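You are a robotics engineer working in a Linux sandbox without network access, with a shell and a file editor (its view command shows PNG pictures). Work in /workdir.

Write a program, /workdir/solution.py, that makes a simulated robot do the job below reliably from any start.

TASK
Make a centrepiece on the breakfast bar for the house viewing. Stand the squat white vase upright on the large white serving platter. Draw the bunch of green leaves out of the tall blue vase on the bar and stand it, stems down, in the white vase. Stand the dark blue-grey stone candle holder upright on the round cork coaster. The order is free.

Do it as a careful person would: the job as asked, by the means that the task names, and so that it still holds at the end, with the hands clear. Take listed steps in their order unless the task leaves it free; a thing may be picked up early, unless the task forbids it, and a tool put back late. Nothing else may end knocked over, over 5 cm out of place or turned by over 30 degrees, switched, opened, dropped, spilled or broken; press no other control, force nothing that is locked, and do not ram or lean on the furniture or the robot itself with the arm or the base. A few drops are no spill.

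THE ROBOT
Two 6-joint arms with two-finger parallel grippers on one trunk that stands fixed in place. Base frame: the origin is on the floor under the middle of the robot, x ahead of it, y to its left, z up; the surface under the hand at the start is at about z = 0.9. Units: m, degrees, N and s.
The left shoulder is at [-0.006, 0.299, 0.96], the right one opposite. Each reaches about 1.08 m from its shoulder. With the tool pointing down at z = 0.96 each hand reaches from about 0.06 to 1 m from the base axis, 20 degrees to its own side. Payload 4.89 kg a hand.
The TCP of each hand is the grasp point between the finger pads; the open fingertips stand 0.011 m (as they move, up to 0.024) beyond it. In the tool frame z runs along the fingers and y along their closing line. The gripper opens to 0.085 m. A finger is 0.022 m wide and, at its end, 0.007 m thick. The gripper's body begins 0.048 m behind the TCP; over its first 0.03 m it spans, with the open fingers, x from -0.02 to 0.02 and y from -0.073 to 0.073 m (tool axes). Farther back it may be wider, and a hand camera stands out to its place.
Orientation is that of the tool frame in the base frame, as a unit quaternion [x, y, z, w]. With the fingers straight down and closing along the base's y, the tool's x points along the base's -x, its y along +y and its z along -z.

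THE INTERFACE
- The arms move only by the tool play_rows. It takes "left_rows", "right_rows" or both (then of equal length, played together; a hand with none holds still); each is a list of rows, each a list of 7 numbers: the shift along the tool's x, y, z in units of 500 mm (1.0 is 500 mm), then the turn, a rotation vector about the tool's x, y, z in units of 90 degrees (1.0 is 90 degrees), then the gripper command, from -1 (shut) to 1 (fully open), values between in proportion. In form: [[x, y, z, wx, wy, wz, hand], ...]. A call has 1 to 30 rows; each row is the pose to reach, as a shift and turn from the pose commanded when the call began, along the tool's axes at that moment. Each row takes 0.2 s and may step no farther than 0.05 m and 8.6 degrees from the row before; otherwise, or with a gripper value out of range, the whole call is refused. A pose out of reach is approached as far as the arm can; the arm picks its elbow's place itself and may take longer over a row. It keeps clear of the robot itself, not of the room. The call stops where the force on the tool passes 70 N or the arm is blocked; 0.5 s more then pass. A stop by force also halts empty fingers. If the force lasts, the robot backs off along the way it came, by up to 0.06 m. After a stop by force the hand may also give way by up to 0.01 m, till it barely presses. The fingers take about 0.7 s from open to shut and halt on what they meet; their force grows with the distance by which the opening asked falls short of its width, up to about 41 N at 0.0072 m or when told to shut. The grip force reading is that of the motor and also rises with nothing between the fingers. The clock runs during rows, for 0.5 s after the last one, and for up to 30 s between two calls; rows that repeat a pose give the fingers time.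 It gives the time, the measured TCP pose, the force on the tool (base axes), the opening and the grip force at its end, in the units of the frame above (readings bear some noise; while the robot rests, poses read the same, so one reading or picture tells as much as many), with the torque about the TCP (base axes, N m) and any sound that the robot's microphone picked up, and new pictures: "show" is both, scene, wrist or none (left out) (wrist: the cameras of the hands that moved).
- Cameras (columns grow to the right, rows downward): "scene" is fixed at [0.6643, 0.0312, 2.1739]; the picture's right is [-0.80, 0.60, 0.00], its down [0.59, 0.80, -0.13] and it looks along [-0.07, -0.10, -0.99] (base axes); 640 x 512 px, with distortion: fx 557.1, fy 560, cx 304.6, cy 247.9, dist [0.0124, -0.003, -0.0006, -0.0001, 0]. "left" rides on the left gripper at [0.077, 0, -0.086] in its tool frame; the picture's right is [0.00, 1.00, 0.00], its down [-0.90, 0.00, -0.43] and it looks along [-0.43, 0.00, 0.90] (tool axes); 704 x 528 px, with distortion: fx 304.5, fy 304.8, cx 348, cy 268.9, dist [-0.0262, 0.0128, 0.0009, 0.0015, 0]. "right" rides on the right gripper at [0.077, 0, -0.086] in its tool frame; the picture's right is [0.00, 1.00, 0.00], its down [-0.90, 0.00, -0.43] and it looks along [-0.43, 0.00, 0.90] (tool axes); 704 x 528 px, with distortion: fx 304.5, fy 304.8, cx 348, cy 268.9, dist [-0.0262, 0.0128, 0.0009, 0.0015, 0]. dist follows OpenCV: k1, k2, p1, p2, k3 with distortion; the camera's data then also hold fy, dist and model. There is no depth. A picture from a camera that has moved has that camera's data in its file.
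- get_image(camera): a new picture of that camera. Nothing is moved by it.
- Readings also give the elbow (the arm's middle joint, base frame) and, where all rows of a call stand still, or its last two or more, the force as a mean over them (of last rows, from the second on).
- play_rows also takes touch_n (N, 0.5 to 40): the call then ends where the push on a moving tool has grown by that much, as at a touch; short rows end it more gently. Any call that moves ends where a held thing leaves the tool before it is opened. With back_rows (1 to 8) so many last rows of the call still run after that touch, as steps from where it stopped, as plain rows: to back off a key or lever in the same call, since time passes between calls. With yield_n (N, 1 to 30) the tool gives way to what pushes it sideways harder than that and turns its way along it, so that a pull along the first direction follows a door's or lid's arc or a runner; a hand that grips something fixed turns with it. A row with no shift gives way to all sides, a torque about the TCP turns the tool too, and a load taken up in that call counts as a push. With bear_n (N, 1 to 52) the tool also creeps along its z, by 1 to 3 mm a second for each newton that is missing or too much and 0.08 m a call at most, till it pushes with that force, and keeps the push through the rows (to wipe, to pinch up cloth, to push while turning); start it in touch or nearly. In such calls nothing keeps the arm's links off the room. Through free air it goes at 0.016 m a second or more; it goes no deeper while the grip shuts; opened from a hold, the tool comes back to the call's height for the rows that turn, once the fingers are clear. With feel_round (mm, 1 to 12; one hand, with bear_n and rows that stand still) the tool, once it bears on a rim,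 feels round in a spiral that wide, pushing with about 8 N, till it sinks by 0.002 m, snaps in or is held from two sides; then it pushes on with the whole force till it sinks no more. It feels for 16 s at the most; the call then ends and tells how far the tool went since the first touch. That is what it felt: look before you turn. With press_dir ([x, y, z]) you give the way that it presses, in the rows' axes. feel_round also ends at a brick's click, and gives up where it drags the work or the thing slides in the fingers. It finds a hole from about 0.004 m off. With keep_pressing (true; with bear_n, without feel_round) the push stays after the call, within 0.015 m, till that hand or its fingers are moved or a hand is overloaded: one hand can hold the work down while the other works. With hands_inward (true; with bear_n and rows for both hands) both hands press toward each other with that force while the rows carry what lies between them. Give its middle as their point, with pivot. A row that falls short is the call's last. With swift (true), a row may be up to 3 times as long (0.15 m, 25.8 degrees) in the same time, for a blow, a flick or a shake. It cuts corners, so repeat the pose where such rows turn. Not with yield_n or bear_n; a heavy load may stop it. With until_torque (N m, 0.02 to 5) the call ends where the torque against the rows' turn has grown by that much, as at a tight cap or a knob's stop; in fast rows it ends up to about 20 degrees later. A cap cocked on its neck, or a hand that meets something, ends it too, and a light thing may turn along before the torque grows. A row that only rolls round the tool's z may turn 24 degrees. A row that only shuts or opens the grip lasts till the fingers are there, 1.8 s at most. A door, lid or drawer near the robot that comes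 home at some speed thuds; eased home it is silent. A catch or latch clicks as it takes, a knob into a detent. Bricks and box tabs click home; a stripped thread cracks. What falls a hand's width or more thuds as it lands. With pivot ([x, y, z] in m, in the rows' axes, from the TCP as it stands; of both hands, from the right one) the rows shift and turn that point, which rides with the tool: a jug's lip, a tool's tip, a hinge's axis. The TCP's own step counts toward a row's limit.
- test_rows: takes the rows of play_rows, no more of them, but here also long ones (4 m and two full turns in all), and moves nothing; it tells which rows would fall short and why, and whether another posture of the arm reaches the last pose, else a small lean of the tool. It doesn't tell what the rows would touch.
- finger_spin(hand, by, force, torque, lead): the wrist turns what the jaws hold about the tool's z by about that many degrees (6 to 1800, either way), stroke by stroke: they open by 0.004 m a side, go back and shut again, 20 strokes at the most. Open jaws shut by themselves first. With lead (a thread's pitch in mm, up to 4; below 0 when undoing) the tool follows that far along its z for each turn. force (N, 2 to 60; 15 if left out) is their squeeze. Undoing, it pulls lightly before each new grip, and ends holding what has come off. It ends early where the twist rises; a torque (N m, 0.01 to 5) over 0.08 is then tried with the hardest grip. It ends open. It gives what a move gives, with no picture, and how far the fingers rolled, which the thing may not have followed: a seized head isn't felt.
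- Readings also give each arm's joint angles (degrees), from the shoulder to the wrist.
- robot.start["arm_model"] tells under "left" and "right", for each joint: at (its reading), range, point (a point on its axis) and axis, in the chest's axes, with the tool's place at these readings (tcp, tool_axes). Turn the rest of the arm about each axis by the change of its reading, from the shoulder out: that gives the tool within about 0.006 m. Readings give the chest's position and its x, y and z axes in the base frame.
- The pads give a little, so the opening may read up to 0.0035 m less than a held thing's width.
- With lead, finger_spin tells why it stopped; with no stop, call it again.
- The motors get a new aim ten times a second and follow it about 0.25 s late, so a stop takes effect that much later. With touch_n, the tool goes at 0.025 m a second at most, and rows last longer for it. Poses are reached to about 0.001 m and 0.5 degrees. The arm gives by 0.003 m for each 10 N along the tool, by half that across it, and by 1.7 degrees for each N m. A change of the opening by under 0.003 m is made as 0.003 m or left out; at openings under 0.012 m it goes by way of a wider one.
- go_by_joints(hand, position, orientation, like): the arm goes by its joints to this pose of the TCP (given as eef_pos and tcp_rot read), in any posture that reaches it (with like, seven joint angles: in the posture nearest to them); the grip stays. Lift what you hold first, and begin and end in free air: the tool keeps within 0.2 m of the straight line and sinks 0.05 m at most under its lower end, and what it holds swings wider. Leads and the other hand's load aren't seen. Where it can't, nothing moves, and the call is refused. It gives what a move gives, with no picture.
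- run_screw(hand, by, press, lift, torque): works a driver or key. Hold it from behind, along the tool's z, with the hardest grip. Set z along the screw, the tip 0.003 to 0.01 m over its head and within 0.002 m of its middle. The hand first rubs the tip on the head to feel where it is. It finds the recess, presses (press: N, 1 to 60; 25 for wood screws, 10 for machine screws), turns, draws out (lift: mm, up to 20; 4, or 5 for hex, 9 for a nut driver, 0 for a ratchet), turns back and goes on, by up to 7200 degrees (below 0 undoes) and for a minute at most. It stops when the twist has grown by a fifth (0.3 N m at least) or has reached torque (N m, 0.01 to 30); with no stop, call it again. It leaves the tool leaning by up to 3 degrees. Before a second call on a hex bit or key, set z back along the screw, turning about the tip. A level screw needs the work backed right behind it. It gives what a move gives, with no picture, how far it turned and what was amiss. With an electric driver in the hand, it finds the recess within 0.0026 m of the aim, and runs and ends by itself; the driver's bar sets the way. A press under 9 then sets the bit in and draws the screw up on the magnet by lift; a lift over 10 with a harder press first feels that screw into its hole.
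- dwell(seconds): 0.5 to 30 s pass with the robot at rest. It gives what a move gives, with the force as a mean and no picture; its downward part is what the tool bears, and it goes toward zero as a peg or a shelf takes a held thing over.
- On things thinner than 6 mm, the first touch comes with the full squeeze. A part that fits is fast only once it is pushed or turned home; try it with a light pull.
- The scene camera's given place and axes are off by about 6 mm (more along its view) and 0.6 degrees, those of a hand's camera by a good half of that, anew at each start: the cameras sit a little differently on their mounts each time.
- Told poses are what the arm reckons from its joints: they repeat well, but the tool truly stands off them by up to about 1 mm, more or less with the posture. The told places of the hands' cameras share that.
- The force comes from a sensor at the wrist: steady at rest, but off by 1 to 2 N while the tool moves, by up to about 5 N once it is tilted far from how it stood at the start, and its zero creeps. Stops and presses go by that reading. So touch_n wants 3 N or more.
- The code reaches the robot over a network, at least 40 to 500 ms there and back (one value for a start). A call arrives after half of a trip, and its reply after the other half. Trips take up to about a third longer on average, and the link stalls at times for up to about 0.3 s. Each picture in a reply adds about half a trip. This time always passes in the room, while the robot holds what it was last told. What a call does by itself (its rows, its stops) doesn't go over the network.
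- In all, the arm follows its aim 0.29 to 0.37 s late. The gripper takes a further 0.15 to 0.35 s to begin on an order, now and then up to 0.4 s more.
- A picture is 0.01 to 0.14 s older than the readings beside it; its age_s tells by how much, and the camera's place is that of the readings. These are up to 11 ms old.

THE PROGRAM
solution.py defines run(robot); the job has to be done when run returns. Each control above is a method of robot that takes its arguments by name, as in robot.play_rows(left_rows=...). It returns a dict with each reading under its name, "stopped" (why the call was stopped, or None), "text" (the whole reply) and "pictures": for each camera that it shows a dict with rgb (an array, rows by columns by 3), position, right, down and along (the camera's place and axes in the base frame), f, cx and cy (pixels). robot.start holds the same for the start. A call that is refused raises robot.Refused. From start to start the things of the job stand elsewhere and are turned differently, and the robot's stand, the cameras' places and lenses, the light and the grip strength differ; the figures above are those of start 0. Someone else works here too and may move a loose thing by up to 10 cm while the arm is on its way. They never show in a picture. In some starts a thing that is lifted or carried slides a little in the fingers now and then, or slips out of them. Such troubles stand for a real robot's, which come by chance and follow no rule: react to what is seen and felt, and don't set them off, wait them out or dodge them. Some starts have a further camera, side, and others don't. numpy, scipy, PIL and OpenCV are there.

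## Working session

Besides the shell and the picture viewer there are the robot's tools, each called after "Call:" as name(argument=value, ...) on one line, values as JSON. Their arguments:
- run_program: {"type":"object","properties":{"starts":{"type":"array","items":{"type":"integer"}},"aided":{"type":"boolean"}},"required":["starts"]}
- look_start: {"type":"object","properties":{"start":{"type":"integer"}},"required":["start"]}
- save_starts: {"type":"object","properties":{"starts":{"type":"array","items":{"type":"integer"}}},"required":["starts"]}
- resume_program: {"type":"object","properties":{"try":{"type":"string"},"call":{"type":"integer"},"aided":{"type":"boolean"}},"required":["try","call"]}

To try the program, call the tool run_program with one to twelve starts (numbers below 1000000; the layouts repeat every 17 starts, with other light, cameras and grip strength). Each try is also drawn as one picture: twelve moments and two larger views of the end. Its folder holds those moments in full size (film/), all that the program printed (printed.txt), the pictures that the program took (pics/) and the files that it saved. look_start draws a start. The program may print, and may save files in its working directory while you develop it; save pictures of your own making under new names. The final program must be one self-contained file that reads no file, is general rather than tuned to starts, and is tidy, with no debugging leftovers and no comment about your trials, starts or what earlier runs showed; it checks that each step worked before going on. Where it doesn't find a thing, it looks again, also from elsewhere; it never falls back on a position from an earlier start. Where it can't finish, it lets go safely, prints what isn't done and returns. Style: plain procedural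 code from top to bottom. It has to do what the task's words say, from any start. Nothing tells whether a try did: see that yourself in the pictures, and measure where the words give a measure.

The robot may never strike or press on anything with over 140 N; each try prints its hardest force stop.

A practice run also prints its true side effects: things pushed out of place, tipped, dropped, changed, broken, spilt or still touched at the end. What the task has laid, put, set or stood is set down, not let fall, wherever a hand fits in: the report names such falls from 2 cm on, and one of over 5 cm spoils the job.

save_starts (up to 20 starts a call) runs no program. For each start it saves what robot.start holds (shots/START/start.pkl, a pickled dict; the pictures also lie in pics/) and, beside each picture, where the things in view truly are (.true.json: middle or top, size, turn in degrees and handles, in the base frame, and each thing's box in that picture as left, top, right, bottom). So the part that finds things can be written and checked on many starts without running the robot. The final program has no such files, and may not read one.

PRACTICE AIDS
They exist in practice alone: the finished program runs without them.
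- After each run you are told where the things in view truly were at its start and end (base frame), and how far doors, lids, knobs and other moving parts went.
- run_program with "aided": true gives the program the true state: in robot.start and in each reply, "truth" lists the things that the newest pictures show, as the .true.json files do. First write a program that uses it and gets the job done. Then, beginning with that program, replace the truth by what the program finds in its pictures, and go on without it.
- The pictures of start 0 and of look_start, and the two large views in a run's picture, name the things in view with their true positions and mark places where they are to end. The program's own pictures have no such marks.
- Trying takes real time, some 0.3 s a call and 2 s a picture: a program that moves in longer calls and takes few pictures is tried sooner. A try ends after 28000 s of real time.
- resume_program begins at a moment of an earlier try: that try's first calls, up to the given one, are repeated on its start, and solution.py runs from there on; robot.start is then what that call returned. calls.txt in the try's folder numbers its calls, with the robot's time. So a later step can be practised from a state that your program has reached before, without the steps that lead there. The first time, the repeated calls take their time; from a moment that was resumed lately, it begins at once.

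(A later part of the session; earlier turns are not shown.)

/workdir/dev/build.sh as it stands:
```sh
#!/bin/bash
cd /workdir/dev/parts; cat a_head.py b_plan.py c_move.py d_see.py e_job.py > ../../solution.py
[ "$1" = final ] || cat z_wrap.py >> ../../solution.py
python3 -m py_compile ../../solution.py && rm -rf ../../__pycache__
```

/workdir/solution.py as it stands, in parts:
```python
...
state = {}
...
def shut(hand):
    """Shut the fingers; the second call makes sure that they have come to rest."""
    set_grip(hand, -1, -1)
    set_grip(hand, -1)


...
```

```bash
cd /workdir; cat dev/parts/e_job*
```

```text
# ---------------------------------------------------------------- keeping track of the things

# Upright cylinders (radius, bottom, top) that cover each thing.
POSTS = {
    "vase": [(0.059, 0, 0.118), (0.028, 0, 0.176)],
    "holder": [(0.038, 0, 0.124)],
    "platter": [(0.135, 0, 0.024)],
    "coaster": [(0.05, 0, 0.006)],
    "tall vase": [(0.05, 0, 0.226)],
    "bunch": [(0.03, 0.1, 0.22), (0.07, 0.22, 0.245), (0.098, 0.245, 0.372)],
}
CAMERA_POLE = (-0.1, 0, 0.03, 0, 3)
# How well a thing has to fit the pictures: anywhere on the bar, and where it is expected.
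SURE, FAINT = 0.42, 0.1
FOLIAGE_HEIGHT = 0.28
ON_TARGET = {"holder": 0.016, "vase": 0.04}


def posts(*skip):
    return np.array([CAMERA_POLE] + [(x, y, radius, z + bottom, z + top) for name, (x, y, z) in state["at"].items()
                                     if name not in skip for radius, bottom, top in POSTS[name]])


def look(*cameras, **options):
    return [prepare(state["robot"].get_image(camera=camera)["pictures"][camera], camera, **options) for camera in cameras]


def locate_near(name, pictures, place, reach):
    return locate(name, pictures, place[:2] - reach, place[:2] + reach)


def off_target(name):
    return norm((state["at"][name] - state["at"][TARGET[name]])[:2])


def find_again(name, pictures, found):
    """Look for a thing all over the bar. One that is partly covered counts when it shows faintly where it was."""
    at = state["at"]
    covers = ["bunch"] + [thing for thing in TARGET if thing in found]
    for thing in covers:
        pictures = [hide(picture, thing, at[thing]) for picture in pictures]
    place, quality = locate(name, pictures, *BAR_AREA)
    needed = SURE
    if quality < SURE and name in at and any(norm((at[thing] - at[name])[:2]) < 0.1 for thing in covers):
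        (place, quality), needed = locate_near(name, pictures, at[name], 0.025), FAINT
    if quality > needed:
        at[name] = place
        found.add(name)


def find_all(pictures, found):
    """Look for all that isn't found yet. The bunch counts as found where it stands in one of the vases."""
    at = state["at"]
    centres, leafy = map_foliage(pictures[-3:])
    if "bunch" not in found:
        at["bunch"] = centres[leafy.argmax()] - FOLIAGE_HEIGHT * UP
    if "tall vase" not in found:
        place, quality = locate_near("tall vase", pictures, at.get("tall vase", at["bunch"]), 0.05)
        if quality > (SURE + FAINT) / 2:
            at["tall vase"] = place
            found.add("tall vase")
    for name in ("vase", "holder", "platter", "coaster", "tall vase"):
        if name not in found:
            find_again(name, pictures, found)
    over = {name: leafy[norm(centres - at[name] - FOLIAGE_HEIGHT * UP) < 0.05].max(initial=0)
            for name in found & {"tall vase", "vase"}}
    if over and max(over.values()) > max(1.1, 0.85 * leafy.max()):
        state["bunch in"] = max(over, key=over.get)
        at["bunch"] = at[state["bunch in"]] + 0.006 * UP
        found.add("bunch")


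def find_wall(pictures):
    """Note the corner of the wall behind the tall vase, with some room to spare."""
    at = state["at"]
    for name in ("bunch", "tall vase", "vase", "holder"):
        pictures = [hide(picture, name, at[name]) for picture in pictures]
    near = at["tall vase"][:2]
    state["wall corner"] = find_wall_corner(pictures, near, near + [0.3, 0.35]) + [-0.014, 0.012]


def survey():
    """Find all things anew, from further lookouts as long as one is missing."""
    at, pictures, found = state["at"], state.pop("close look", []), set()
    for number in range(len(LOOKOUTS)):
        for hand in SIDE:
            travel(hand, lookout(hand, number), posts())
        pictures += look("scene", "left", "right")
        find_all(pictures, found)
        if found == set(POSTS):
            break
    else:
        raise Trouble("not found standing on the bar: " + ", ".join(name for name in POSTS if name not in found))
    if state["wall corner"] is None:
        find_wall(pictures)


def check_place(name, pictures, tolerance):
    """Measure a thing's place again. If it has moved, the step has to be planned anew."""
    place, quality = locate_near(name, pictures, state["at"][name], 0.13)
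    if quality < FAINT:
        raise Trouble(f"the {name} is not to be seen where it was")
    shift = norm((place - state["at"][name])[:2])
    state["at"][name] = place
    if shift > tolerance:
        raise Trouble(f"the {name} has moved by {shift:.3f} m")
    return place


# ---------------------------------------------------------------- standing the vase and the holder on their targets

GRIP_WIDTH = {"vase": (0.045, 0.062), "holder": (0.057, 0.078)}
PITCHES = {"vase": (5, 20, 30, 37, 45, 55), "holder": (30, 37, 45, 55)}
GRIP_DEPTH = {"vase": 0.001, "holder": 0.004}
# Balls (height, radius) that cover a carried thing.
BALLS = {"vase": [(0.055, 0.055), (0.07, 0.059), (0.15, 0.029)], "holder": [(0.035, 0.038), (0.09, 0.036)]}
CARRY_HEIGHT = 0.043
WITHDRAWAL = 0.11
EMPTY = 0.012


def back(where, distance):
    return where[0] - distance * where[1][:, 2], where[1]


def raised(where, height):
    return where[0] + height * UP, where[1]


def merit(gap, margin):
    return min(gap, 0.04) / 0.01 + min(margin, 30) / 10


def turn_between(yaw, other):
    return abs((yaw - other + 180) % 360 - 180)


def lifting(name, grasp):
    """Straight up to the height for carrying, then back from what stands around."""
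    place, frame = np.append(grasp[0][:2], BAR + CARRY_HEIGHT + GRIP_HEIGHT[name]), grasp[1]
    return [(place, frame), (place - 0.05 * level(frame[:, 2]), frame)]


def load_balls(name, frame):
    return np.array([[*((height - GRIP_HEIGHT[name]) * UP @ frame), radius] for height, radius in BALLS[name]])


def carried(name):
    """The thing and what rides in it."""
    return [name] + ["bunch"] * (state["bunch in"] == name)


def grasps(hand, name, pitch):
    """The clear ways to take the thing, as (merit, yaw, pose)."""
    ways = []
    for yaw in range(-120, 121, 10):
        grasp = state["at"][name] + GRIP_HEIGHT[name] * UP, tool_frame(yaw, pitch)
        gap, margin = clearance(hand, [back(grasp, 0.12), grasp] + lifting(name, grasp), posts(name))
        if gap > 0.004:
            ways.append((merit(gap, margin), yaw, grasp))
    return ways


def hovers(hand, name, pitch):
    """The clear ways to hold the thing over its target and leave it there, as (merit, yaw, pose)."""
    ways = []
    for yaw in range(-100, 101, 10):
        hover = state["at"][TARGET[name]] + (CARRY_HEIGHT + GRIP_HEIGHT[name]) * UP, tool_frame(yaw, pitch)
        down = raised(hover, MAT_HEIGHT - CARRY_HEIGHT)
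        gap, margin = clearance(hand, [hover, down, back(down, WITHDRAWAL)], posts(*carried(name), TARGET[name]))
        if gap > 0.004:
            ways.append((merit(gap, margin), yaw, hover))
    return ways


def carry_route(hand, name, start, hover):
    around = posts(*carried(name), *TARGET.values())
    return find_route(hand, start, hover, around, load_balls(name, hover[1]), rises=(0,))


def plan_carry(name):
    """The best way to bring the thing to its target, as (merit of the tighter end, hand, pitch, grasp, hover), or None."""
    options = []
    for hand in SIDE:
        for pitch in PITCHES[name]:
            ends = hovers(hand, name, pitch)
            for merit0, yaw0, grasp in grasps(hand, name, pitch):
                for merit1, yaw1, hover in ends:
                    least = min(merit0, merit1)
                    total = least + 0.3 * (merit0 + merit1) - turn_between(yaw0, yaw1) / 100 - abs(pitch - 45) / 30
                    options.append((total, least, hand, pitch, grasp, hover))
    options.sort(key=lambda option: -option[0])
    for _, least, hand, pitch, grasp, hover in options[:40:4]:
        if carry_route(hand, name, lifting(name, grasp)[-1], hover):
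            return least, hand, pitch, grasp, hover
    return None


def pick_up(hand, name, grasp):
    """Close in on the thing in two steps. Its distance, which a level view judges poorly, is the mean of all looks."""
    travel(hand, back(grasp, 0.12), posts())
    state["near"] = hand
    ahead, places = level(grasp[1][:, 2]), [state["at"][name]]
    for distance in (0.06, 0):
        places.append(check_place(name, look(hand), 0.02))
        state["at"][name] = places[-1] + ahead * (ahead @ (np.mean(places, 0) - places[-1]))
        grasp = state["at"][name] + GRIP_HEIGHT[name] * UP + GRIP_DEPTH[name] * ahead, grasp[1]
        move(hand, [back(grasp, distance)], step=0.02)
    state["unloaded"] = state["now"][hand + "_ft_force"][2]
    shut(hand)
    if not GRIP_WIDTH[name][0] < opening(hand) < GRIP_WIDTH[name][1]:
        raise Trouble(f"the fingers did not close on the {name} as they should")
    state.update(held=(hand, name), foot=-GRIP_HEIGHT[name] * UP @ grasp[1], axis=UP @ grasp[1], sight=look(hand)[0])
    state["load"][hand] = load_balls(name, grasp[1])
    for leg in lifting(name, grasp):
        move(hand, [leg], step=0.015)
        check_hold(hand, name)


def bears_weight(hand):
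    return state["now"][hand + "_ft_force"][2] < state["unloaded"] - 2.5


def held_foot(hand):
    place, frame = pose(hand)
    return place + frame @ state["foot"]


def check_hold(hand, name):
    """The thing has to hang in the fingers with its full weight. Notes how it has slid; returns the picture past it."""
    if not bears_weight(hand) or opening(hand) < GRIP_WIDTH[name][0]:
        raise Trouble(f"the {name} has slipped")
    (picture,), (place, frame) = look(hand), pose(hand)
    foot, axis = follow(state["sight"], picture, name, held_foot(hand), frame @ state["axis"], level(frame[:, 2]))
    state.update(foot=(foot - place) @ frame, axis=axis @ frame, sight=picture)
    return hide(picture, name, foot)


def line_up(hand, point, heights, around):
    """Poses that hold the load as upright as the arm allows, with its foot at two heights over the point."""
    place, frame = pose(hand)
    twist = np.cross(frame @ state["axis"], UP)
    for share in (1, 0.85, 0.7, 0.5, 0.3, 0):
        turned = Rotation.from_rotvec(share * unit(twist) * np.arcsin(norm(twist))).as_matrix() @ frame
        over, down = ((point + turned @ (height * state["axis"] - state["foot"]), turned) for height in heights)
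        if clearance(hand, [(place, frame), over, down, back(down, WITHDRAWAL)], around)[0] > 0:
            return over, down
    raise Trouble(f"the {hand} arm has no room to lower its load")


def bring(hand, name, hover):
    """Carry the thing low over the bar in short legs, making up for how far it has slid. Returns the last pictures."""
    start = np.append(pose(hand)[0][:2], hover[0][2]), pose(hand)[1]
    route, pictures = carry_route(hand, name, start, hover), []
    if route is None:
        raise Trouble(f"no clear route for the {name}")
    for leg in list(zip(*sample_path(route, 0.12, 30)))[1:]:
        slid = pose(hand)[0][2] - held_foot(hand)[2] - GRIP_HEIGHT[name]
        move(hand, [raised(leg, max(0, slid))], step=0.025, turn=5)
        pictures.append(check_hold(hand, name))
    return pictures[-2:]


def set_down(hand, name):
    """Lower the thing till it stands, and let go."""
    place, frame = pose(hand)
    if not play(hand, [(np.append(place[:2], BAR + GRIP_HEIGHT[name] - 0.012), frame)], step=0.01, touch_n=3):
        print(f"no touch was felt under the {name}")
    state["at"].update(dict.fromkeys(carried(name), np.append(held_foot(hand)[:2], BAR)))
    let_go(hand)


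def let_go(hand):
    """Open the fingers. Shut ones may pinch a rim, so they rise off it before they open wide."""
    if opening(hand) < EMPTY:
        set_grip(hand, -0.5, -0.5)
        play(hand, [raised(pose(hand), 0.03)], step=0.015)
    set_grip(hand, 1, 1)
    state["held"], state["load"][hand] = None, None


def withdraw():
    """Draw the open hand back from what it stands at."""
    hand, state["near"] = state["near"], None
    if hand:
        move(hand, [back(pose(hand), WITHDRAWAL)], step=0.025)
        state["close look"] = look(hand)


def carry(name, hand, pitch, grasp, hover):
    at, target = state["at"], TARGET[name]
    pick_up(hand, name, grasp)
    for _ in range(4):
        pictures, foot = bring(hand, name, hover), held_foot(hand)
        pictures += [hide(picture, name, foot) for picture in look("scene", OTHER[hand])]
        place, quality = locate_near(target, pictures, at[target], 0.13)
        if quality > SURE and norm(place - at[target]) > 0.012:
            at[target] = place
        if norm((at[target] - hover[0])[:2]) < 0.025:
            over, _ = line_up(hand, at[target], (CARRY_HEIGHT, MAT_HEIGHT), posts(*carried(name), target))
            move(hand, [over], step=0.015, turn=3)
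            break
        ends = hovers(hand, name, pitch)
        if not ends:
            raise Trouble(f"the {target} has moved out of reach")
        hover = max(ends, key=lambda end: end[0] - turn_between(end[1], bearing(hover[1][:, 2])) / 100)[2]
    set_down(hand, name)


# ---------------------------------------------------------------- moving the bunch

BUNCH_GRIP = 0.24
BUNCH_YAWS = (4, 0, 7, 38)
# Where the foot of the bunch hangs, and balls that cover the bunch, in the tool frame.
BUNCH_FOOT = np.array([0.228, 0.0, 0.005])
BUNCH_BALLS = np.array([[0.2, 0, 0.01, 0.025], [0.14, 0, 0.02, 0.025], [0.06, 0, 0.03, 0.04], [-0.055, 0, 0.03, 0.1]])
VASE_HEIGHT = SHAPES["vase"][-1][1]


def draw_bunch(hand, yaw):
    """Pinch the bunch just over the rim of the tall vase and lift it out."""
    frame = tool_frame(yaw, 0)
    grasp = state["at"]["tall vase"] + BUNCH_GRIP * UP, frame
    travel(hand, back(grasp, 0.19), posts())
    grasp = check_place("tall vase", look("scene", "left", "right"), 0.02) + BUNCH_GRIP * UP, frame
    if clearance(hand, [back(grasp, 0.19), back(grasp, 0.015)], posts("bunch", "tall vase"))[0] < 0:
        raise Trouble("the way to the bunch is not clear")
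    state["near"] = hand
    state["draw tries"] += 1
    move(hand, [back(grasp, 0.09)], step=0.025)
    play(hand, [back(grasp, 0.01)], step=0.015, touch_n=3)
    shut(hand)
    if not 0.052 < opening(hand) < 0.08:
        raise Trouble("the fingers did not close round the whole bunch")
    grasp, width = pose(hand), opening(hand)
    for height, away in ((0.05, 0), (0.17, 0.005)):
        if play(hand, [raised(back(grasp, away), height)], step=0.02) or opening(hand) < width - 0.012:
            if opening(hand) > EMPTY:
                play(hand, [grasp], step=0.01, touch_n=3)
            raise Trouble("the bunch has slipped in the tall vase")
    state.update(held=(hand, "bunch"), near=None, foot=BUNCH_FOOT, axis=UP @ frame)
    state["load"][hand] = BUNCH_BALLS
    del state["at"]["bunch"]
    move_with_bunch(hand, [raised(back(grasp, away), 0.28) for away in (0.02, 0.08)], step=0.02)


def move_with_bunch(hand, poses, **options):
    """Move through the poses; go on after the bunch has swung in the fingers, but not after it has left them."""
    for where in poses:
        stopped = play(hand, [where], **options)
        if opening(hand) < EMPTY:
            raise Trouble("the bunch has slipped out of the fingers")
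        if stopped and "left the tool" not in stopped:
            raise Trouble(f"the bunch was stopped: {stopped}")
        if stopped:
            move(hand, [where], **options)


def side_views(hand, mouth):
    """Two poses from which the other hand's camera sees mouth and stem; each new try at the job takes another pair."""
    other, views = OTHER[hand], []
    for yaw in range(-170, 40, 10):
        frame = tool_frame(yaw, 35)
        view = mouth + 0.12 * UP - 0.28 * heading(yaw) - frame @ CAMERA_IN_TOOL, frame
        gap, margin = clearance(other, [view], posts())
        if gap > 0.015:
            views.append((merit(gap, margin), yaw, view))
    across = bearing(pose(hand)[1][:, 2]) - 90
    pairs = [(min(a[0], b[0]) - abs(turn_between(a[1], b[1]) - 70) / 30 - turn_between(b[1], across) / 30, a[2], b[2])
             for a in views for b in views
             if 40 <= turn_between(a[1], b[1]) <= 110 and clearance(other, [a[2], b[2]], posts())[0] > 0.01]
    pairs.sort(key=lambda pair: -pair[0])
    skip = 5 * state["stem tries"] % max(len(pairs), 1)
    for _, first, second in (pairs[skip:] + pairs[:skip])[:12]:
        if find_route(other, pose(other), first, posts()):
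            return first, second
    raise Trouble("no room to look at the stem from two sides")


def crossing(eyes, points):
    """The point nearest to the lines of sight from the eyes through the points."""
    across = [np.eye(3) - np.outer(way, way) for way in unit(np.array(points) - eyes)]
    return np.linalg.solve(sum(across), sum(a @ eye for a, eye in zip(across, eyes)))


def measure_stem(hand):
    """Note the foot and axis of the held stem, seen from two sides, and return the middle of the white vase's mouth."""
    pictures = []
    for view in side_views(hand, state["at"]["vase"] + VASE_HEIGHT * UP):
        travel(OTHER[hand], view, posts())
        pictures += look(OTHER[hand], arms_in_front=False)
    eyes = np.array([picture["position"] for picture in pictures])
    feet, axes, qualities = zip(*(sight_stem(picture, held_foot(hand) + 0.0575 * UP) for picture in pictures))
    if min(qualities) < 0.3:
        raise Trouble("the stem is not to be seen where it should be")
    place, frame = pose(hand)
    axis = unit(np.cross(*np.cross(feet - eyes, axes)))
    state.update(foot=(crossing(eyes, feet) - place) @ frame, axis=axis * np.sign(axis[2]) @ frame)
    return crossing(eyes, [check_place("vase", [picture], 0.03) + VASE_HEIGHT * UP for picture in pictures])


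def hover_with_bunch(hand):
    """Bring the bunch over the white vase, from the side that leaves the arm the most room, also to tilt the hand."""
    options = []
    for yaw in range(-40, 121, 5):
        frame = tool_frame(yaw, 0)
        hover = state["at"]["vase"] + (VASE_HEIGHT + 0.05) * UP - frame @ state["foot"], frame
        downs = [(hover[0] - (VASE_HEIGHT + 0.05) * UP, tool_frame(yaw, pitch)) for pitch in (0, -6, -12)]
        rooms = [clearance(hand, [hover, down, back(down, WITHDRAWAL)], posts("vase")) for down in downs]
        if rooms[0][0] > 0.004:
            options.append((sum(merit(*room) for room in rooms if room[0] > 0) - abs(yaw - 20) / 30, hover))
    for _, hover in sorted(options, key=lambda option: -option[0])[:8]:
        route = find_route(hand, pose(hand), raised(hover, 0.03), posts(), BUNCH_BALLS)
        if route:
            move_with_bunch(hand, route[1:] + [hover], step=0.025, turn=5)
            return
    raise Trouble("no clear route for the bunch")


def stand_bunch(hand):
    """Line the stem up with the white vase's mouth till a new look agrees, lower it in and leave it there."""
    state["stem tries"] += 1
    travel(OTHER[hand], lookout(OTHER[hand]), posts())
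    hover_with_bunch(hand)
    for _ in range(5):
        mouth = measure_stem(hand)
        over, down = line_up(hand, mouth, (0.025, -VASE_HEIGHT), posts("vase"))
        lined_up = norm((held_foot(hand) - mouth)[:2]) < 0.012 and norm(over[0] - pose(hand)[0]) < 0.025
        move_with_bunch(hand, [over], step=0.015, turn=3)
        if lined_up:
            play(hand, [down], step=0.01, touch_n=3)
            if norm(pose(hand)[0] - down[0]) < 0.05 or opening(hand) < EMPTY:
                let_go(hand)
                state["at"]["bunch"], state["near"] = state["at"]["vase"] + 0.006 * UP, hand
                return
            move_with_bunch(hand, [over], step=0.015)
    raise Trouble("the stem does not go into the white vase")


def lay_bunch_down(hand):
    """Lay the bunch on a free part of the bar."""
    travel(OTHER[hand], lookout(OTHER[hand]), posts())
    places = [(spot + 0.12 * UP, tool_frame(yaw, 90)) for spot in grid((0.4, -0.3), (0.7, 0.1), 0.1).reshape(-1, 3)
              for yaw in (0, 45, 90, 135) if among_things(spot - 0.2 * heading(yaw))]
    for place in sorted(places, key=lambda place: -clearance(hand, [place], posts(), BUNCH_BALLS)[0])[:5]:
        route = find_route(hand, pose(hand), place, posts(), BUNCH_BALLS)
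        if route:
            move_with_bunch(hand, route[1:], step=0.02, turn=4)
            play(hand, [raised(place, -0.1)], step=0.01, touch_n=3)
            let_go(hand)
            state["near"] = hand
            return
    raise Trouble("no room to lay the bunch down")


# ---------------------------------------------------------------- the job

STEPS = {"holder": "the candle holder on the coaster", "vase": "the white vase on the platter",
         "bunch": "the leaves in the white vase"}


def left_to_do():
    """The steps that are still open. What was seen close up to stand well may be measured more roughly later on."""
    steps = [name for name in TARGET if off_target(name) > ON_TARGET[name] + 0.012 * (name in state["placed"])]
    state["placed"] = set(TARGET) - set(steps)
    return steps + ["bunch"] * (state["bunch in"] != "vase")


def next_step(steps):
    plans = {name: plan_carry(name) for name in steps if name in TARGET}
    plans = {name: plan for name, plan in plans.items() if plan}
    if plans:
        name = "holder" if "holder" in plans and (plans["holder"][0] > 4 or "vase" not in plans) else "vase"
        carry(name, *plans[name][1:])
    elif "vase" not in steps and state["bunch in"] == "tall vase":
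        draw_bunch("right", BUNCH_YAWS[state["draw tries"] % len(BUNCH_YAWS)])
    else:
        raise Trouble("no way found to go on")


def free_hands(place_bunch):
    """Put down what is held and draw the hand back."""
    hand, name = state["held"] or (state["near"], None)
    if name == "bunch" and opening(hand) > EMPTY:
        place_bunch(hand)
    elif name in TARGET and (opening(hand) > EMPTY or bears_weight(hand)):
        set_down(hand, name)
    elif hand and state["grip"][hand] < 1:
        let_go(hand)
    withdraw()


def run(robot):
    start = robot.start
    shoulders = {hand: np.add(start["chest position"], start["arm_model"][hand]["point"][0]) for hand in SIDE}
    state.update({"robot": robot, "now": start, "shoulder": shoulders, "at": {}, "bar tone": {}, "wall corner": None,
                  "grip": dict.fromkeys(SIDE, 1), "load": dict.fromkeys(SIDE), "held": None, "near": None,
                  "draw tries": 0, "stem tries": -1, "placed": set()})
    for camera in ("scene", "left", "right"):
        prepare(start["pictures"][camera], camera)
    steps = list(STEPS)
    for _ in range(12):
        try:
            free_hands(stand_bunch)
            survey()
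            steps = left_to_do()
            if not steps:
                print("The centrepiece is done.")
                return
            next_step(steps)
        except (Trouble, robot.Refused) as trouble:
            print(trouble)
    try:
        free_hands(lay_bunch_down)
    except (Trouble, robot.Refused) as trouble:
        print(trouble)
    print("Not done, or not seen to be done: " + "; ".join(STEPS[step] for step in steps))
```

```bash
cd /workdir; cat dev/parts/d_see*; cat dev/parts/z_wrap.py
```

```text
# ---------------------------------------------------------------- seeing

# Profiles as (radius, height), from the foot up.
SHAPES = {
    "vase": [(0.03, 0), (0.043, 0.013), (0.054, 0.035), (0.058, 0.064), (0.0585, 0.107), (0.057, 0.118), (0.026, 0.138),
             (0.026, 0.176)],
    "holder": [(0.031, 0), (0.035, 0.009), (0.0345, 0.049), (0.024, 0.063), (0.031, 0.084), (0.034, 0.105), (0.027, 0.124)],
    "platter": [(0.08, 0), (0.135, 0.021), (0.135, 0.024)],
    "coaster": [(0.05, 0), (0.05, 0.006)],
    "tall vase": [(0.049, 0.04), (0.049, 0.226)],
    "stem": [(0.0065, 0), (0.0065, 0.115)],
    "bunch": [(0.03, 0.225), (0.085, 0.27), (0.085, 0.33), (0.04, 0.365)],
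}
# Brightness, warmth and greenness against the bare bar: the usual value and its spread.
COLOURS = {
    "vase": ((0.45, -0.45, -0.06), (0.8, 0.2, 0.1)),
    "holder": ((-0.4, -0.5, -0.1), (0.7, 0.23, 0.1)),
    "platter": ((0.65, -0.46, -0.06), (0.45, 0.2, 0.1)),
    "coaster": ((0.3, -0.03, 0.0), (0.55, 0.24, 0.1)),
    "tall vase": ((-0.4, -0.52, -0.11), (0.7, 0.28, 0.1)),
    "leaves": ((-0.15, -0.33, 0.07), (0.6, 0.22, 0.085)),
    "stem": ((-0.25, -0.3, 0.18), (0.6, 0.3, 0.13)),
}
# How far a true outline may lie from that of the profile, for things with facets or a relief.
FACETS = {"holder": 0.004, "vase": 0.003}
MOUTH = 0.021
BAR_AREA = (0.25, -0.55), (1.1, 0.8)


def grid(low, high, step):
    xs, ys = np.meshgrid(np.arange(low[0], high[0] + 1e-9, step), np.arange(low[1], high[1] + 1e-9, step))
    return np.stack([xs, ys, 0 * xs + BAR], -1)


def project(picture, points):
    """Pixels of points; those behind the camera land outside the picture."""
    local = (points - picture["position"]) @ np.array([picture["right"], picture["down"], picture["along"]]).T
    depth = np.maximum(local[..., 2], 1e-4)
    x, y = np.clip(local[..., 0] / depth, -2, 2), np.clip(local[..., 1] / depth, -2, 2)
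    k1, k2, p1, p2, k3 = picture.get("dist", np.zeros(5))
    r = x * x + y * y
    gain = 1 + r * (k1 + r * (k2 + r * k3))
    x, y = x * gain + 2 * p1 * x * y + p2 * (r + 2 * x * x), y * gain + p1 * (r + 2 * y * y) + 2 * p2 * x * y
    return np.stack([picture["cx"] + picture["f"] * x, picture["cy"] + picture.get("fy", picture["f"]) * y], -1)


def sample(image, pixels):
    """The image's values at an array (rows, columns, 2) of pixels; zero outside the picture."""
    return cv2.remap(image, pixels.astype(np.float32), None, cv2.INTER_LINEAR)


def past_fingers(picture, camera):
    """1 where the picture is not taken up by the camera's own gripper, else 0."""
    clear = np.zeros(picture["rgb"].shape[:2], np.float32)
    clear[6:-6, 6:-6] = 1
    if camera in SIDE:
        (place, frame), half = pose(camera), opening(camera) / 2
        boxes = [((-0.02, 0.03), (-0.04, 0.04), (-0.07, -0.055))]
        for side in (-1, 1):
            boxes += [((-0.012, 0.012), (side * half, side * (half + 0.012)), (-0.03, 0.028 - 0.3 * half)),
                      ((-0.018, 0.018), (side * (half - 0.008), side * (half + 0.045)), (-0.07, -0.03))]
        for box in boxes:
            corners = place + np.stack(np.meshgrid(*box), -1).reshape(-1, 3) @ frame.T
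            cv2.fillConvexPoly(clear, cv2.convexHull(project(picture, corners).astype(np.int32)), 0)
    return clear


def past_arms(picture):
    """1 where the picture is not taken up by an arm, else 0."""
    clear = np.ones(picture["rgb"].shape[:2], np.float32)
    for hand in SIDE:
        centres, radii = whole_arm(hand)
        depths = (centres - picture["position"]) @ picture["along"]
        for pixel, radius, depth in zip(project(picture, centres), radii, depths):
            if depth > 0.17:
                cv2.circle(clear, pixel.astype(int).tolist(), int(picture["f"] * radius / depth), 0, -1)
    return clear


def prepare(picture, camera, arms_in_front=True):
    """Add to a picture its clear part and each pixel's tones: logarithms, so that light and colour cast drop out."""
    clear = past_fingers(picture, camera) * (past_arms(picture) if arms_in_front else 1)
    r, g, b = np.moveaxis(np.log(cv2.GaussianBlur(picture["rgb"].astype(np.float32), (0, 0), 1.0) + 10), -1, 0)
    tones = np.stack([(r + g + b) / 3, r - b, g - (r + b) / 2], -1)
    if camera not in state["bar tone"]:
        pixels = project(picture, grid((0.3, -0.35), (0.75, 0.55), 0.01))
        bar = sample(tones, pixels)[sample(clear, pixels) == 1]
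        state["bar tone"][camera] = np.median(bar[np.argsort(bar[:, 1])[len(bar) // 2:len(bar) * 9 // 10]], 0)
    return dict(picture, clear=clear, tones=tones - state["bar tone"][camera], camera=camera)


def likeness(tones, name):
    usual, spread = COLOURS[name]
    return 1 / (1 + np.sum(((tones - usual) / spread) ** 2, -1) ** 3)


def rings(profile, count):
    round_ = np.array([heading(yaw) for yaw in np.arange(count) * 360 / count])
    return np.array([radius * round_ + height * UP for radius, height in profile])


def surface(name, spacing, count):
    """Rings of points on a thing with its foot at the origin."""
    radii, heights = np.transpose(SHAPES[name])
    levels = np.union1d(heights, np.arange(heights[0], heights[-1], spacing))
    return rings(zip(np.interp(levels, heights, radii), levels), count)


def outline(name, eye, frame=np.eye(3)):
    """Points on the outline of a thing with its foot at the origin, seen from the eye, and the outline's directions."""
    corners, top = surface(name, 0.02, 40) @ frame.T, SHAPES[name][-1][1]
    along = unit(corners.mean((0, 1)) - eye)
    right = unit(np.cross(along, [0.6, 0.8, 0.01]))
    axes = np.array([right, np.cross(along, right), along])
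    local = (corners - eye) @ axes.T
    flat = local[..., :2] / np.maximum(local[..., 2:], 0.02)
    scale = 190 / np.abs(flat).max()
    mask = np.zeros((400, 400), np.uint8)
    for pair in np.concatenate([flat[:-1], flat[1:]], 1):
        cv2.fillConvexPoly(mask, cv2.convexHull(np.round(pair * scale + 200).astype(np.int32)), 1)
    border = (max(cv2.findContours(mask, cv2.RETR_EXTERNAL, cv2.CHAIN_APPROX_NONE)[0], key=len)[:, 0] - 200) / scale
    picked = np.arange(72) * len(border) // 72
    depth = local[..., 2].ravel()[norm(border[picked, None] - flat.reshape(-1, 2)).argmin(1)]
    points = eye + np.column_stack([border[picked], np.ones(72)]) @ axes * depth[:, None]
    ways = unit(border[(picked + 6) % len(border)] - border[picked - 6]) @ axes[:2]
    below_leaves = points[:, 2] < top - 0.011
    if name == "tall vase" and eye[2] > top and below_leaves.sum() > 20:
        points, ways = points[below_leaves], ways[below_leaves]
    if name == "vase" and unit(eye - top * UP)[2] > 0.3:
        mouth = rings([(MOUTH, top)], 16)[0]
        points, ways = np.vstack([points, mouth]), np.vstack([ways, unit(np.cross(mouth, UP))])
    return points, ways


def evidence(picture, name, points, ways, slack):
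    """For each of many outlines: above 0 where the picture shows it within the slack, below where it does not."""
    pixels = project(picture, points)
    middle = len(points) // 2
    along = unit(project(picture, points[middle] + 0.001 * ways) - pixels[middle])
    outward = along[:, ::-1] * [-1, 1]
    width = max(1.5, max(slack, FACETS.get(name, 0.0015)) * picture["f"] / norm(points[middle].mean(0) - picture["position"]))
    inner, outer, ahead, behind, deep = (sample(picture["tones"], pixels + step) for step in (
        -width * outward, width * outward, width * along, -width * along, -(width + 2) * outward))
    edge = np.maximum(norm(inner - outer) - 0.7 * norm(ahead - behind), 0)
    clear = sample(picture["clear"], pixels)
    alike = (likeness(deep, name) * clear).sum(1) / (clear.sum(1) + 1e-6)
    return ((edge / (edge + 0.08) * alike[:, None] - 0.3) * clear).mean(1)


def hide(picture, name, foot):
    """The picture with a thing that stands in it left out of the clear part."""
    clear = picture["clear"].copy()
    corners = foot + rings([(radius + 0.005, height) for radius, height in SHAPES[name]], 16)
    if ((corners - picture["position"]) @ picture["along"]).min() > 0.02:
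        for pair in project(picture, np.concatenate([corners[:-1], corners[1:]], 1)):
            cv2.fillConvexPoly(clear, cv2.convexHull(pair.astype(np.int32)), 0)
    return dict(picture, clear=clear)


def scan(picture, name, feet, slack):
    """The evidence for the thing standing at each of the places."""
    flat = feet.reshape(-1, 3)
    scores = np.zeros(len(flat))
    cells = np.round(flat[:, :2] / (0.2 * norm(flat.mean(0) - picture["position"]))) @ [1000, 1]
    for cell in np.unique(cells):
        part = flat[cells == cell]
        points, ways = outline(name, picture["position"] - part.mean(0))
        scores[cells == cell] = evidence(picture, name, part[:, None] + points, ways, slack)
    return scores.reshape(feet.shape[:-1])


def settle(score, spread, rounds=6):
    """The small change, within about the spread, that scores best, and that score. score takes changes and a slack."""
    random = np.random.default_rng(0)
    best = np.zeros(len(spread))
    for shrink in 0.6 ** np.arange(rounds):
        changes = best + random.normal(size=(100 * len(spread), len(spread))) * spread * shrink
        scores = score(changes, 0.4 * spread[0] * shrink)
        best = changes[np.argsort(scores)[-8:]].mean(0)
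    return best, scores.max()


def shifted(points, middle, plane, hinge, changes):
    """The points round a middle, for each of many changes: two shifts in a plane and a turn round the hinge."""
    turns = Rotation.from_rotvec(changes[:, 2:] * hinge).as_matrix()
    return (middle + changes[:, :2] @ plane)[:, None] + np.einsum("nij,pj->npi", turns, points)


def fit(picture, name, foot):
    """Where close to the foot the thing stands in this picture, and how well that fits."""
    points, ways = outline(name, picture["position"] - foot)

    def score(shifts, slack):
        return evidence(picture, name, (foot + shifts @ np.eye(3)[:2])[:, None] + points, ways, slack)

    shift, quality = settle(score, np.array([0.004, 0.004]))
    return foot + np.append(shift, 0), quality


def doubt(picture, place):
    """By how much a place that is read from this picture may be off."""
    return 0.003 + 0.012 * norm(place - picture["position"])


def locate(name, pictures, low, high):
    """The place between two corners where the pictures agree best that the thing stands, and the two best fits' sum."""
    step = 0.008
    feet = grid(low, high, step)
    feet[..., 2] = floor_under(feet, name)
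    scores = [scan(picture, name, feet, 0.6 * step) for picture in pictures]
    spans = [int(round(doubt(picture, feet.mean((0, 1))) / step)) for picture in pictures]
    total = sum(cv2.dilate(score, np.ones((2 * span + 1,) * 2, np.uint8)) for score, span in zip(scores, spans))
    rough = feet.reshape(-1, 3)[total.argmax()]
    fits = []
    for picture, score, span in zip(pictures, scores, spans):
        near = np.abs(feet - rough).max(-1) < (span + 0.5) * step
        fits.append(fit(picture, name, feet[near][score[near].argmax()]))
    weights = [max(quality - 0.03, 1e-6) / doubt(picture, place) ** 2 for picture, (place, quality) in zip(pictures, fits)]
    return np.average([place for place, _ in fits], 0, weights), sum(sorted(quality for _, quality in fits)[-2:])


def floor_under(feet, name):
    """The height at which a thing would stand at these places."""
    floor = np.full(feet.shape[:-1], BAR)
    if name in TARGET:
        for mat in TARGET.values():
            if mat in state["at"]:
                floor[norm((feet - state["at"][mat])[..., :2]) < SHAPES[mat][-1][0] + 0.01] = BAR + MAT_HEIGHT
    return floor


def map_foliage(pictures):
    """Places at all heights over the bar, and how clearly foliage shows at each."""
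    centres = np.vstack([grid(*BAR_AREA, 0.01) + height * UP for height in np.arange(0.05, 0.6, 0.015)])
    total = 0
    for picture in pictures:
        light = picture["tones"][..., 0]
        rough = cv2.GaussianBlur(np.abs(light - cv2.GaussianBlur(light, (0, 0), 4)), (0, 0), 3)
        leafy = likeness(cv2.GaussianBlur(picture["tones"], (0, 0), 2), "leaves") * np.clip(rough / 0.03 - 0.6, 0, 1)
        blur = 0.05 * picture["f"] / norm(np.append(np.mean(BAR_AREA, 0), BAR + 0.2) - picture["position"])
        leafy = cv2.GaussianBlur((leafy * picture["clear"]).astype(np.float32), (0, 0), blur)
        total = total + np.sqrt(sample(leafy, project(picture, centres)))
    return centres.reshape(-1, 3), total.ravel()


def grain(picture, blur):
    """The fine pattern of light and dark in a picture, whatever its contrast."""
    light = picture["tones"][..., 0]
    band = cv2.GaussianBlur(light, (0, 0), blur) - cv2.GaussianBlur(light, (0, 0), 3 * blur)
    return band / (np.abs(band) + 0.02)


def follow(before, picture, name, foot, axis, ahead):
    """The foot and axis of a held thing, from how its pattern has slid and tipped between two pictures of its hand."""
    around = surface(name, 0.004, 50).reshape(-1, 3)
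    points = foot + Rotation.from_rotvec(np.cross(UP, axis)).apply(around)
    facing = np.sum(level(around) * level(picture["position"] - points), 1) > 0.4
    points = points[facing & (sample(picture["clear"], project(picture, points[None]))[0] == 1)]
    if len(points) < 50:
        return foot, axis
    middle = points.mean(0)

    def moved(changes, points):
        return shifted(points - middle, middle, np.array([ahead, UP]), np.cross(UP, ahead), changes)

    def score(changes, slack):
        blur = max(1.5, 2000 * slack)
        was = sample(grain(before, blur), project(picture, points[None]))[0]
        now = sample(grain(picture, blur), project(picture, moved(changes, points)))
        return unit(now - now.mean(1, keepdims=True)) @ unit(was - was.mean())

    change, match = settle(score, np.array([0.008, 0.008, 0.1]))
    if match < score(np.zeros((1, 3)), 0)[0] + 0.08:
        return foot, axis
    foot, top = moved(change[None], np.array([foot, foot + axis]))[0]
    return foot, top - foot


def seam(picture, starts, way, length):
    """How well a line or an edge shows that runs along the way from each of the starts."""
    points = starts.reshape(-1, 1, 3) + np.arange(0.015, length, 0.01)[:, None] * way
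    pixels = project(picture, points)
    along = 3 * unit(project(picture, points + 0.001 * way) - pixels)
    across = along[..., ::-1] * [-1, 1]
    here, ahead, one, other = (sample(picture["tones"], pixels + step) for step in (0, along, across, -across))
    contrast = np.maximum(norm(one - here) + norm(other - here) - 2 * norm(ahead - here), 0)
    return (contrast / (contrast + 0.25) * sample(picture["clear"], pixels)).mean(1).reshape(starts.shape[:2])


def find_wall_corner(pictures, low, high):
    """Where an upright edge meets the two foot lines of the wall, which run ahead and to the right from there."""
    step = 0.004
    corners, total = grid(low, high, step), 0
    for picture in pictures:
        score = seam(picture, corners, UP, 0.3)
        for way in (heading(0), heading(-90)):
            score += seam(picture, corners, way, 0.2) - seam(picture, corners, -way, 0.14)
        total = total + cv2.GaussianBlur(score, (0, 0), 0.5 * doubt(picture, corners.mean((0, 1))) / step)
    return corners.reshape(-1, 3)[total.argmax(), :2]


def sight_stem(picture, middle):
    """Find the bare stem near an expected middle. Returns its foot and axis as seen square on, and how well it fits."""
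    depth = level(middle - picture["position"])
    plane = np.array([np.cross(UP, depth), UP])
    shifts = grid((-0.15, -0.07), (0.15, 0.09), 0.005)[..., :2].reshape(-1, 2) @ plane
    best = (-np.inf,)
    for lean in np.radians(np.arange(-42, 43, 6)):
        frame = Rotation.from_rotvec(lean * depth).as_matrix()
        points, ways = outline("stem", picture["position"] - middle, frame)
        scores = evidence(picture, "stem", (middle + shifts)[:, None] + points - 0.0575 * frame[:, 2], ways, 0.003)
        if scores.max() > best[0]:
            best = scores.max(), middle + shifts[scores.argmax()], frame[:, 2], points - 0.0575 * frame[:, 2], ways
    _, middle, axis, points, ways = best

    def score(changes, slack):
        return evidence(picture, "stem", shifted(points, middle, plane, depth, changes), ways, slack)

    change, quality = settle(score, np.array([0.003, 0.006, 0.06]))
    foot, top = shifted(np.array([-0.0575 * axis, 0.0575 * axis]), middle, plane, depth, change[None])[0]
    return foot, unit(top - foot), quality

import time as _time, pickle as _pickle, traceback as _tb
_LOG=open('log.txt','w')
def log(*a): print(*a,file=_LOG,flush=True)
_KEEP={'squat vase':'vase','stone candle holder':'holder','serving platter':'platter','coaster':'coaster','leaf bunch':'bunch','tall vase':'tall vase','tealight':'tealight'}
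_T={}
class _Proxy:
    def __init__(s,r): s.r=r;s.start=r.start;s.Refused=r.Refused;s.n=0;s.t={};s.all={};s.note(r.start)
    def note(s,r):
        s.all[s.n]={k:v for k,v in r.items() if k not in ('pictures',)}
        for t in r.get('truth',[]):
            if 'centre' in t and t['name'] in _KEEP:
                v=(t['centre'],t.get('yaw'),t.get('tilt'));_T[_KEEP[t['name']]]=np.array(t['centre'])
                if s.t.get(t['name'])!=v: s.t[t['name']]=v;log('      true',t['name'],*v,t['foot_top_z'][0])
    def __getattr__(s,name):
        def f(**k):
            s.n+=1
            try: r=getattr(s.r,name)(**k)
            except Exception as e: log(s.n,name,'EXC',e);raise
            h=k.get('hand') or ('left' if 'left_rows' in k else 'right' if 'right_rows' in k else None)
            if name=='get_image': log(s.n,name,k['camera'])
            elif h and h+'_eef_pos' in r:
                extra=[l for l in r['text'].split('\n') if not l.startswith(('left','right','time','chest'))]
                log(s.n,round(r['time_s'],1),name[:4],h,len(k.get(h+'_rows',[])),r[h+'_eef_pos'],'F',r[h+'_ft_force'],'w',r[h+'_width'],r[h+'_grip_force'],k.get('show',''),'touch' if 'touch_n' in k else '',' '.join(extra)[:100])
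            else: log(s.n,name,r.get('time_s'),r.get('left_ft_force'),r.get('right_ft_force'))
            s.note(r)
            return r
        return f
def _mm(v): return (np.array(v)*1000).round().astype(int).tolist()
def _hook(name,say):
    f=globals()[name]
    def g(*a,**k):
        state['fits']=[];r=f(*a,**k)
        try: log('   #',name,say(r,*a))
        except Exception as e: log('   #',name,'?',repr(e))
        return r
    globals()[name]=g
_fit=fit
def fit(*a,**k):
    r=_fit(*a,**k);state.setdefault('fits',[]).append(r);return r
_hook('locate',lambda r,n,P,*a:f"{n} {_mm(r[0])} err {_mm((r[0]-_T[n])[:2]) if n in _T else ''} q {r[1]:.2f} {[round(float(x[1]),2) for x in state['fits']]}")
_hook('check_hold',lambda r,h,n:f"foot {_mm(held_foot(h))} tilt {np.degrees(np.arccos((pose(h)[1]@state['axis'])[2])):.0f} err {_mm(held_foot(h)+pose(h)[1]@state['axis']*(0.062 if n=='holder' else 0.088)-_T[n]) if n in _T else ''}")
_hook('map_foliage',lambda r,*a:f"{_mm(r[0][r[1].argmax()])} {r[1].max():.2f}")
_hook('sight_stem',lambda r,*a:f"{_mm(r[0])} {r[1].round(2)} {r[2]:.2f}")
_hook('measure_stem',lambda r,h:f"foot {_mm(held_foot(h))} axis {(pose(h)[1]@state['axis']).round(3)} mouth {_mm(r)} intool {_mm(state['foot'])}")
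_hook('plan_carry',lambda r,n:f"{n} {r[0]:.1f} {r[1]} p{r[2]} y{bearing(r[3][1][:,2]):.0f} y{bearing(r[4][1][:,2]):.0f}" if r else f'{n} NONE')
_hook('find_wall',lambda r,*a:f"err {_mm(state['wall corner']-_T['bunch'][:2]-[0.085,0.145]) if 'bunch' in _T else _mm(state['wall corner']-state['at']['tall vase'][:2]-[0.077,0.156])}")
_print=print
def print(*a,**k):
    _print(*(a if 'file' in k else [str(x).replace('the ','')[:48] for x in a]),**k)
    if 'file' not in k: _print('   !!',*a,file=_LOG,flush=True)
_run=run
def run(robot):
    p=_Proxy(robot)
    try: _run(p)
    except BaseException:
        log(_tb.format_exc());print('CRASH')
        for c in ('scene','left','right'): p.get_image(camera=c)
    _pickle.dump(p.all,open('replies.pkl','wb'))
    log('cpu',_time.process_time())
```

```bash
cd /workdir; ls; ls tries 2>/dev/null | tail -15; cat dev/lg.sh; cat dev/sum.py
```

```text
dev
pics
runs
shots
solution.py
start0
#!/bin/bash
# lg.sh run_folder [from_call [count]]
awk -v a="${2:-0}" '($1+0>=a && $1 ~ /^[0-9]+$/){f=1} f||a==0' /workdir/runs/$1/log.txt | grep -v get_image | sed 's/ *true /  T /;s/stone candle //;s/squat //;s/serving //;s/leaf //;s/ play / /;s/, / /g;s/stopped in row [0-9]* ([a-z]* hand): /STOP /;s/the force on the tool changed.*/touch/;s/; the commanded.*//' | cut -c1-${W:-150} | head -n ${3:-200}
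"""sum.py run-prefix: one line per try from the aided log"""
import sys,glob,re,numpy as np
for d in sorted(glob.glob(f'/workdir/runs/{sys.argv[1]}*'),key=lambda x:(x.split('/')[-1][:3],int(x.split('start')[-1]))):
    T={};T0={};mx={};msg=[];F=0;t=0
    for l in open(d+'/log.txt'):
        m=re.match(r'\s+true (.*) (\[.*\]) (\S+) (\S+) (\S+)',l)
        if m:
            n=m[1].split()[-1] if m[1]!='tall vase' else 'tall';T[n]=np.array(eval(m[2]));T0.setdefault(n,T[n]);T[n+'t']=eval(m[4]) or 0;mx[n]=max(mx.get(n,0),T[n+'t'])
        if '!!' in l and 'is done' not in l: msg.append(l.strip()[7:45])
        if 'heard' in l: msg.append('HEARD')
        m=re.match(r'\d+ (\S+) play',l)
        if m: t=m[1]
    o=lambda a,b:round(np.linalg.norm((a-b)[:2])*1000)
    print(d.split('/')[-1],t,'holder',o(T['holder'],T['coaster']),'vase',o(T['vase'],T['platter']),'bunch',o(T['bunch'],T['vase']),T['bunch'][2],T['buncht'],'| tilt max',*[f'{k[0]}{mx.get(k)}' for k in ('holder','vase','tall','bunch')],'| moved',*[f'{k}{o(T[k],T0[k])}' for k in ('coaster','platter','tall','tealight') if k in T and o(T[k],T0[k])>2],msg or '')
```

```bash
cd /workdir/dev; python3 - <<'E'
p='parts/e_job.py';s=open(p).read()
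s=s.replace('''    hand, name = state["held"] or (state["near"], None)
    if name == "bunch" and''','''    hand, name = state["held"] or (state["near"], None)
    if name:
        shut(hand)
    if name == "bunch" and''')
open(p,'w').write(s)
E
./build.sh final; tail -5 ../solution.py
```

```text
    try:
        free_hands(lay_bunch_down)
    except (Trouble, robot.Refused) as trouble:
        print(trouble)
    print("Not done, or not seen to be done: " + "; ".join(STEPS[step] for step in steps))
```

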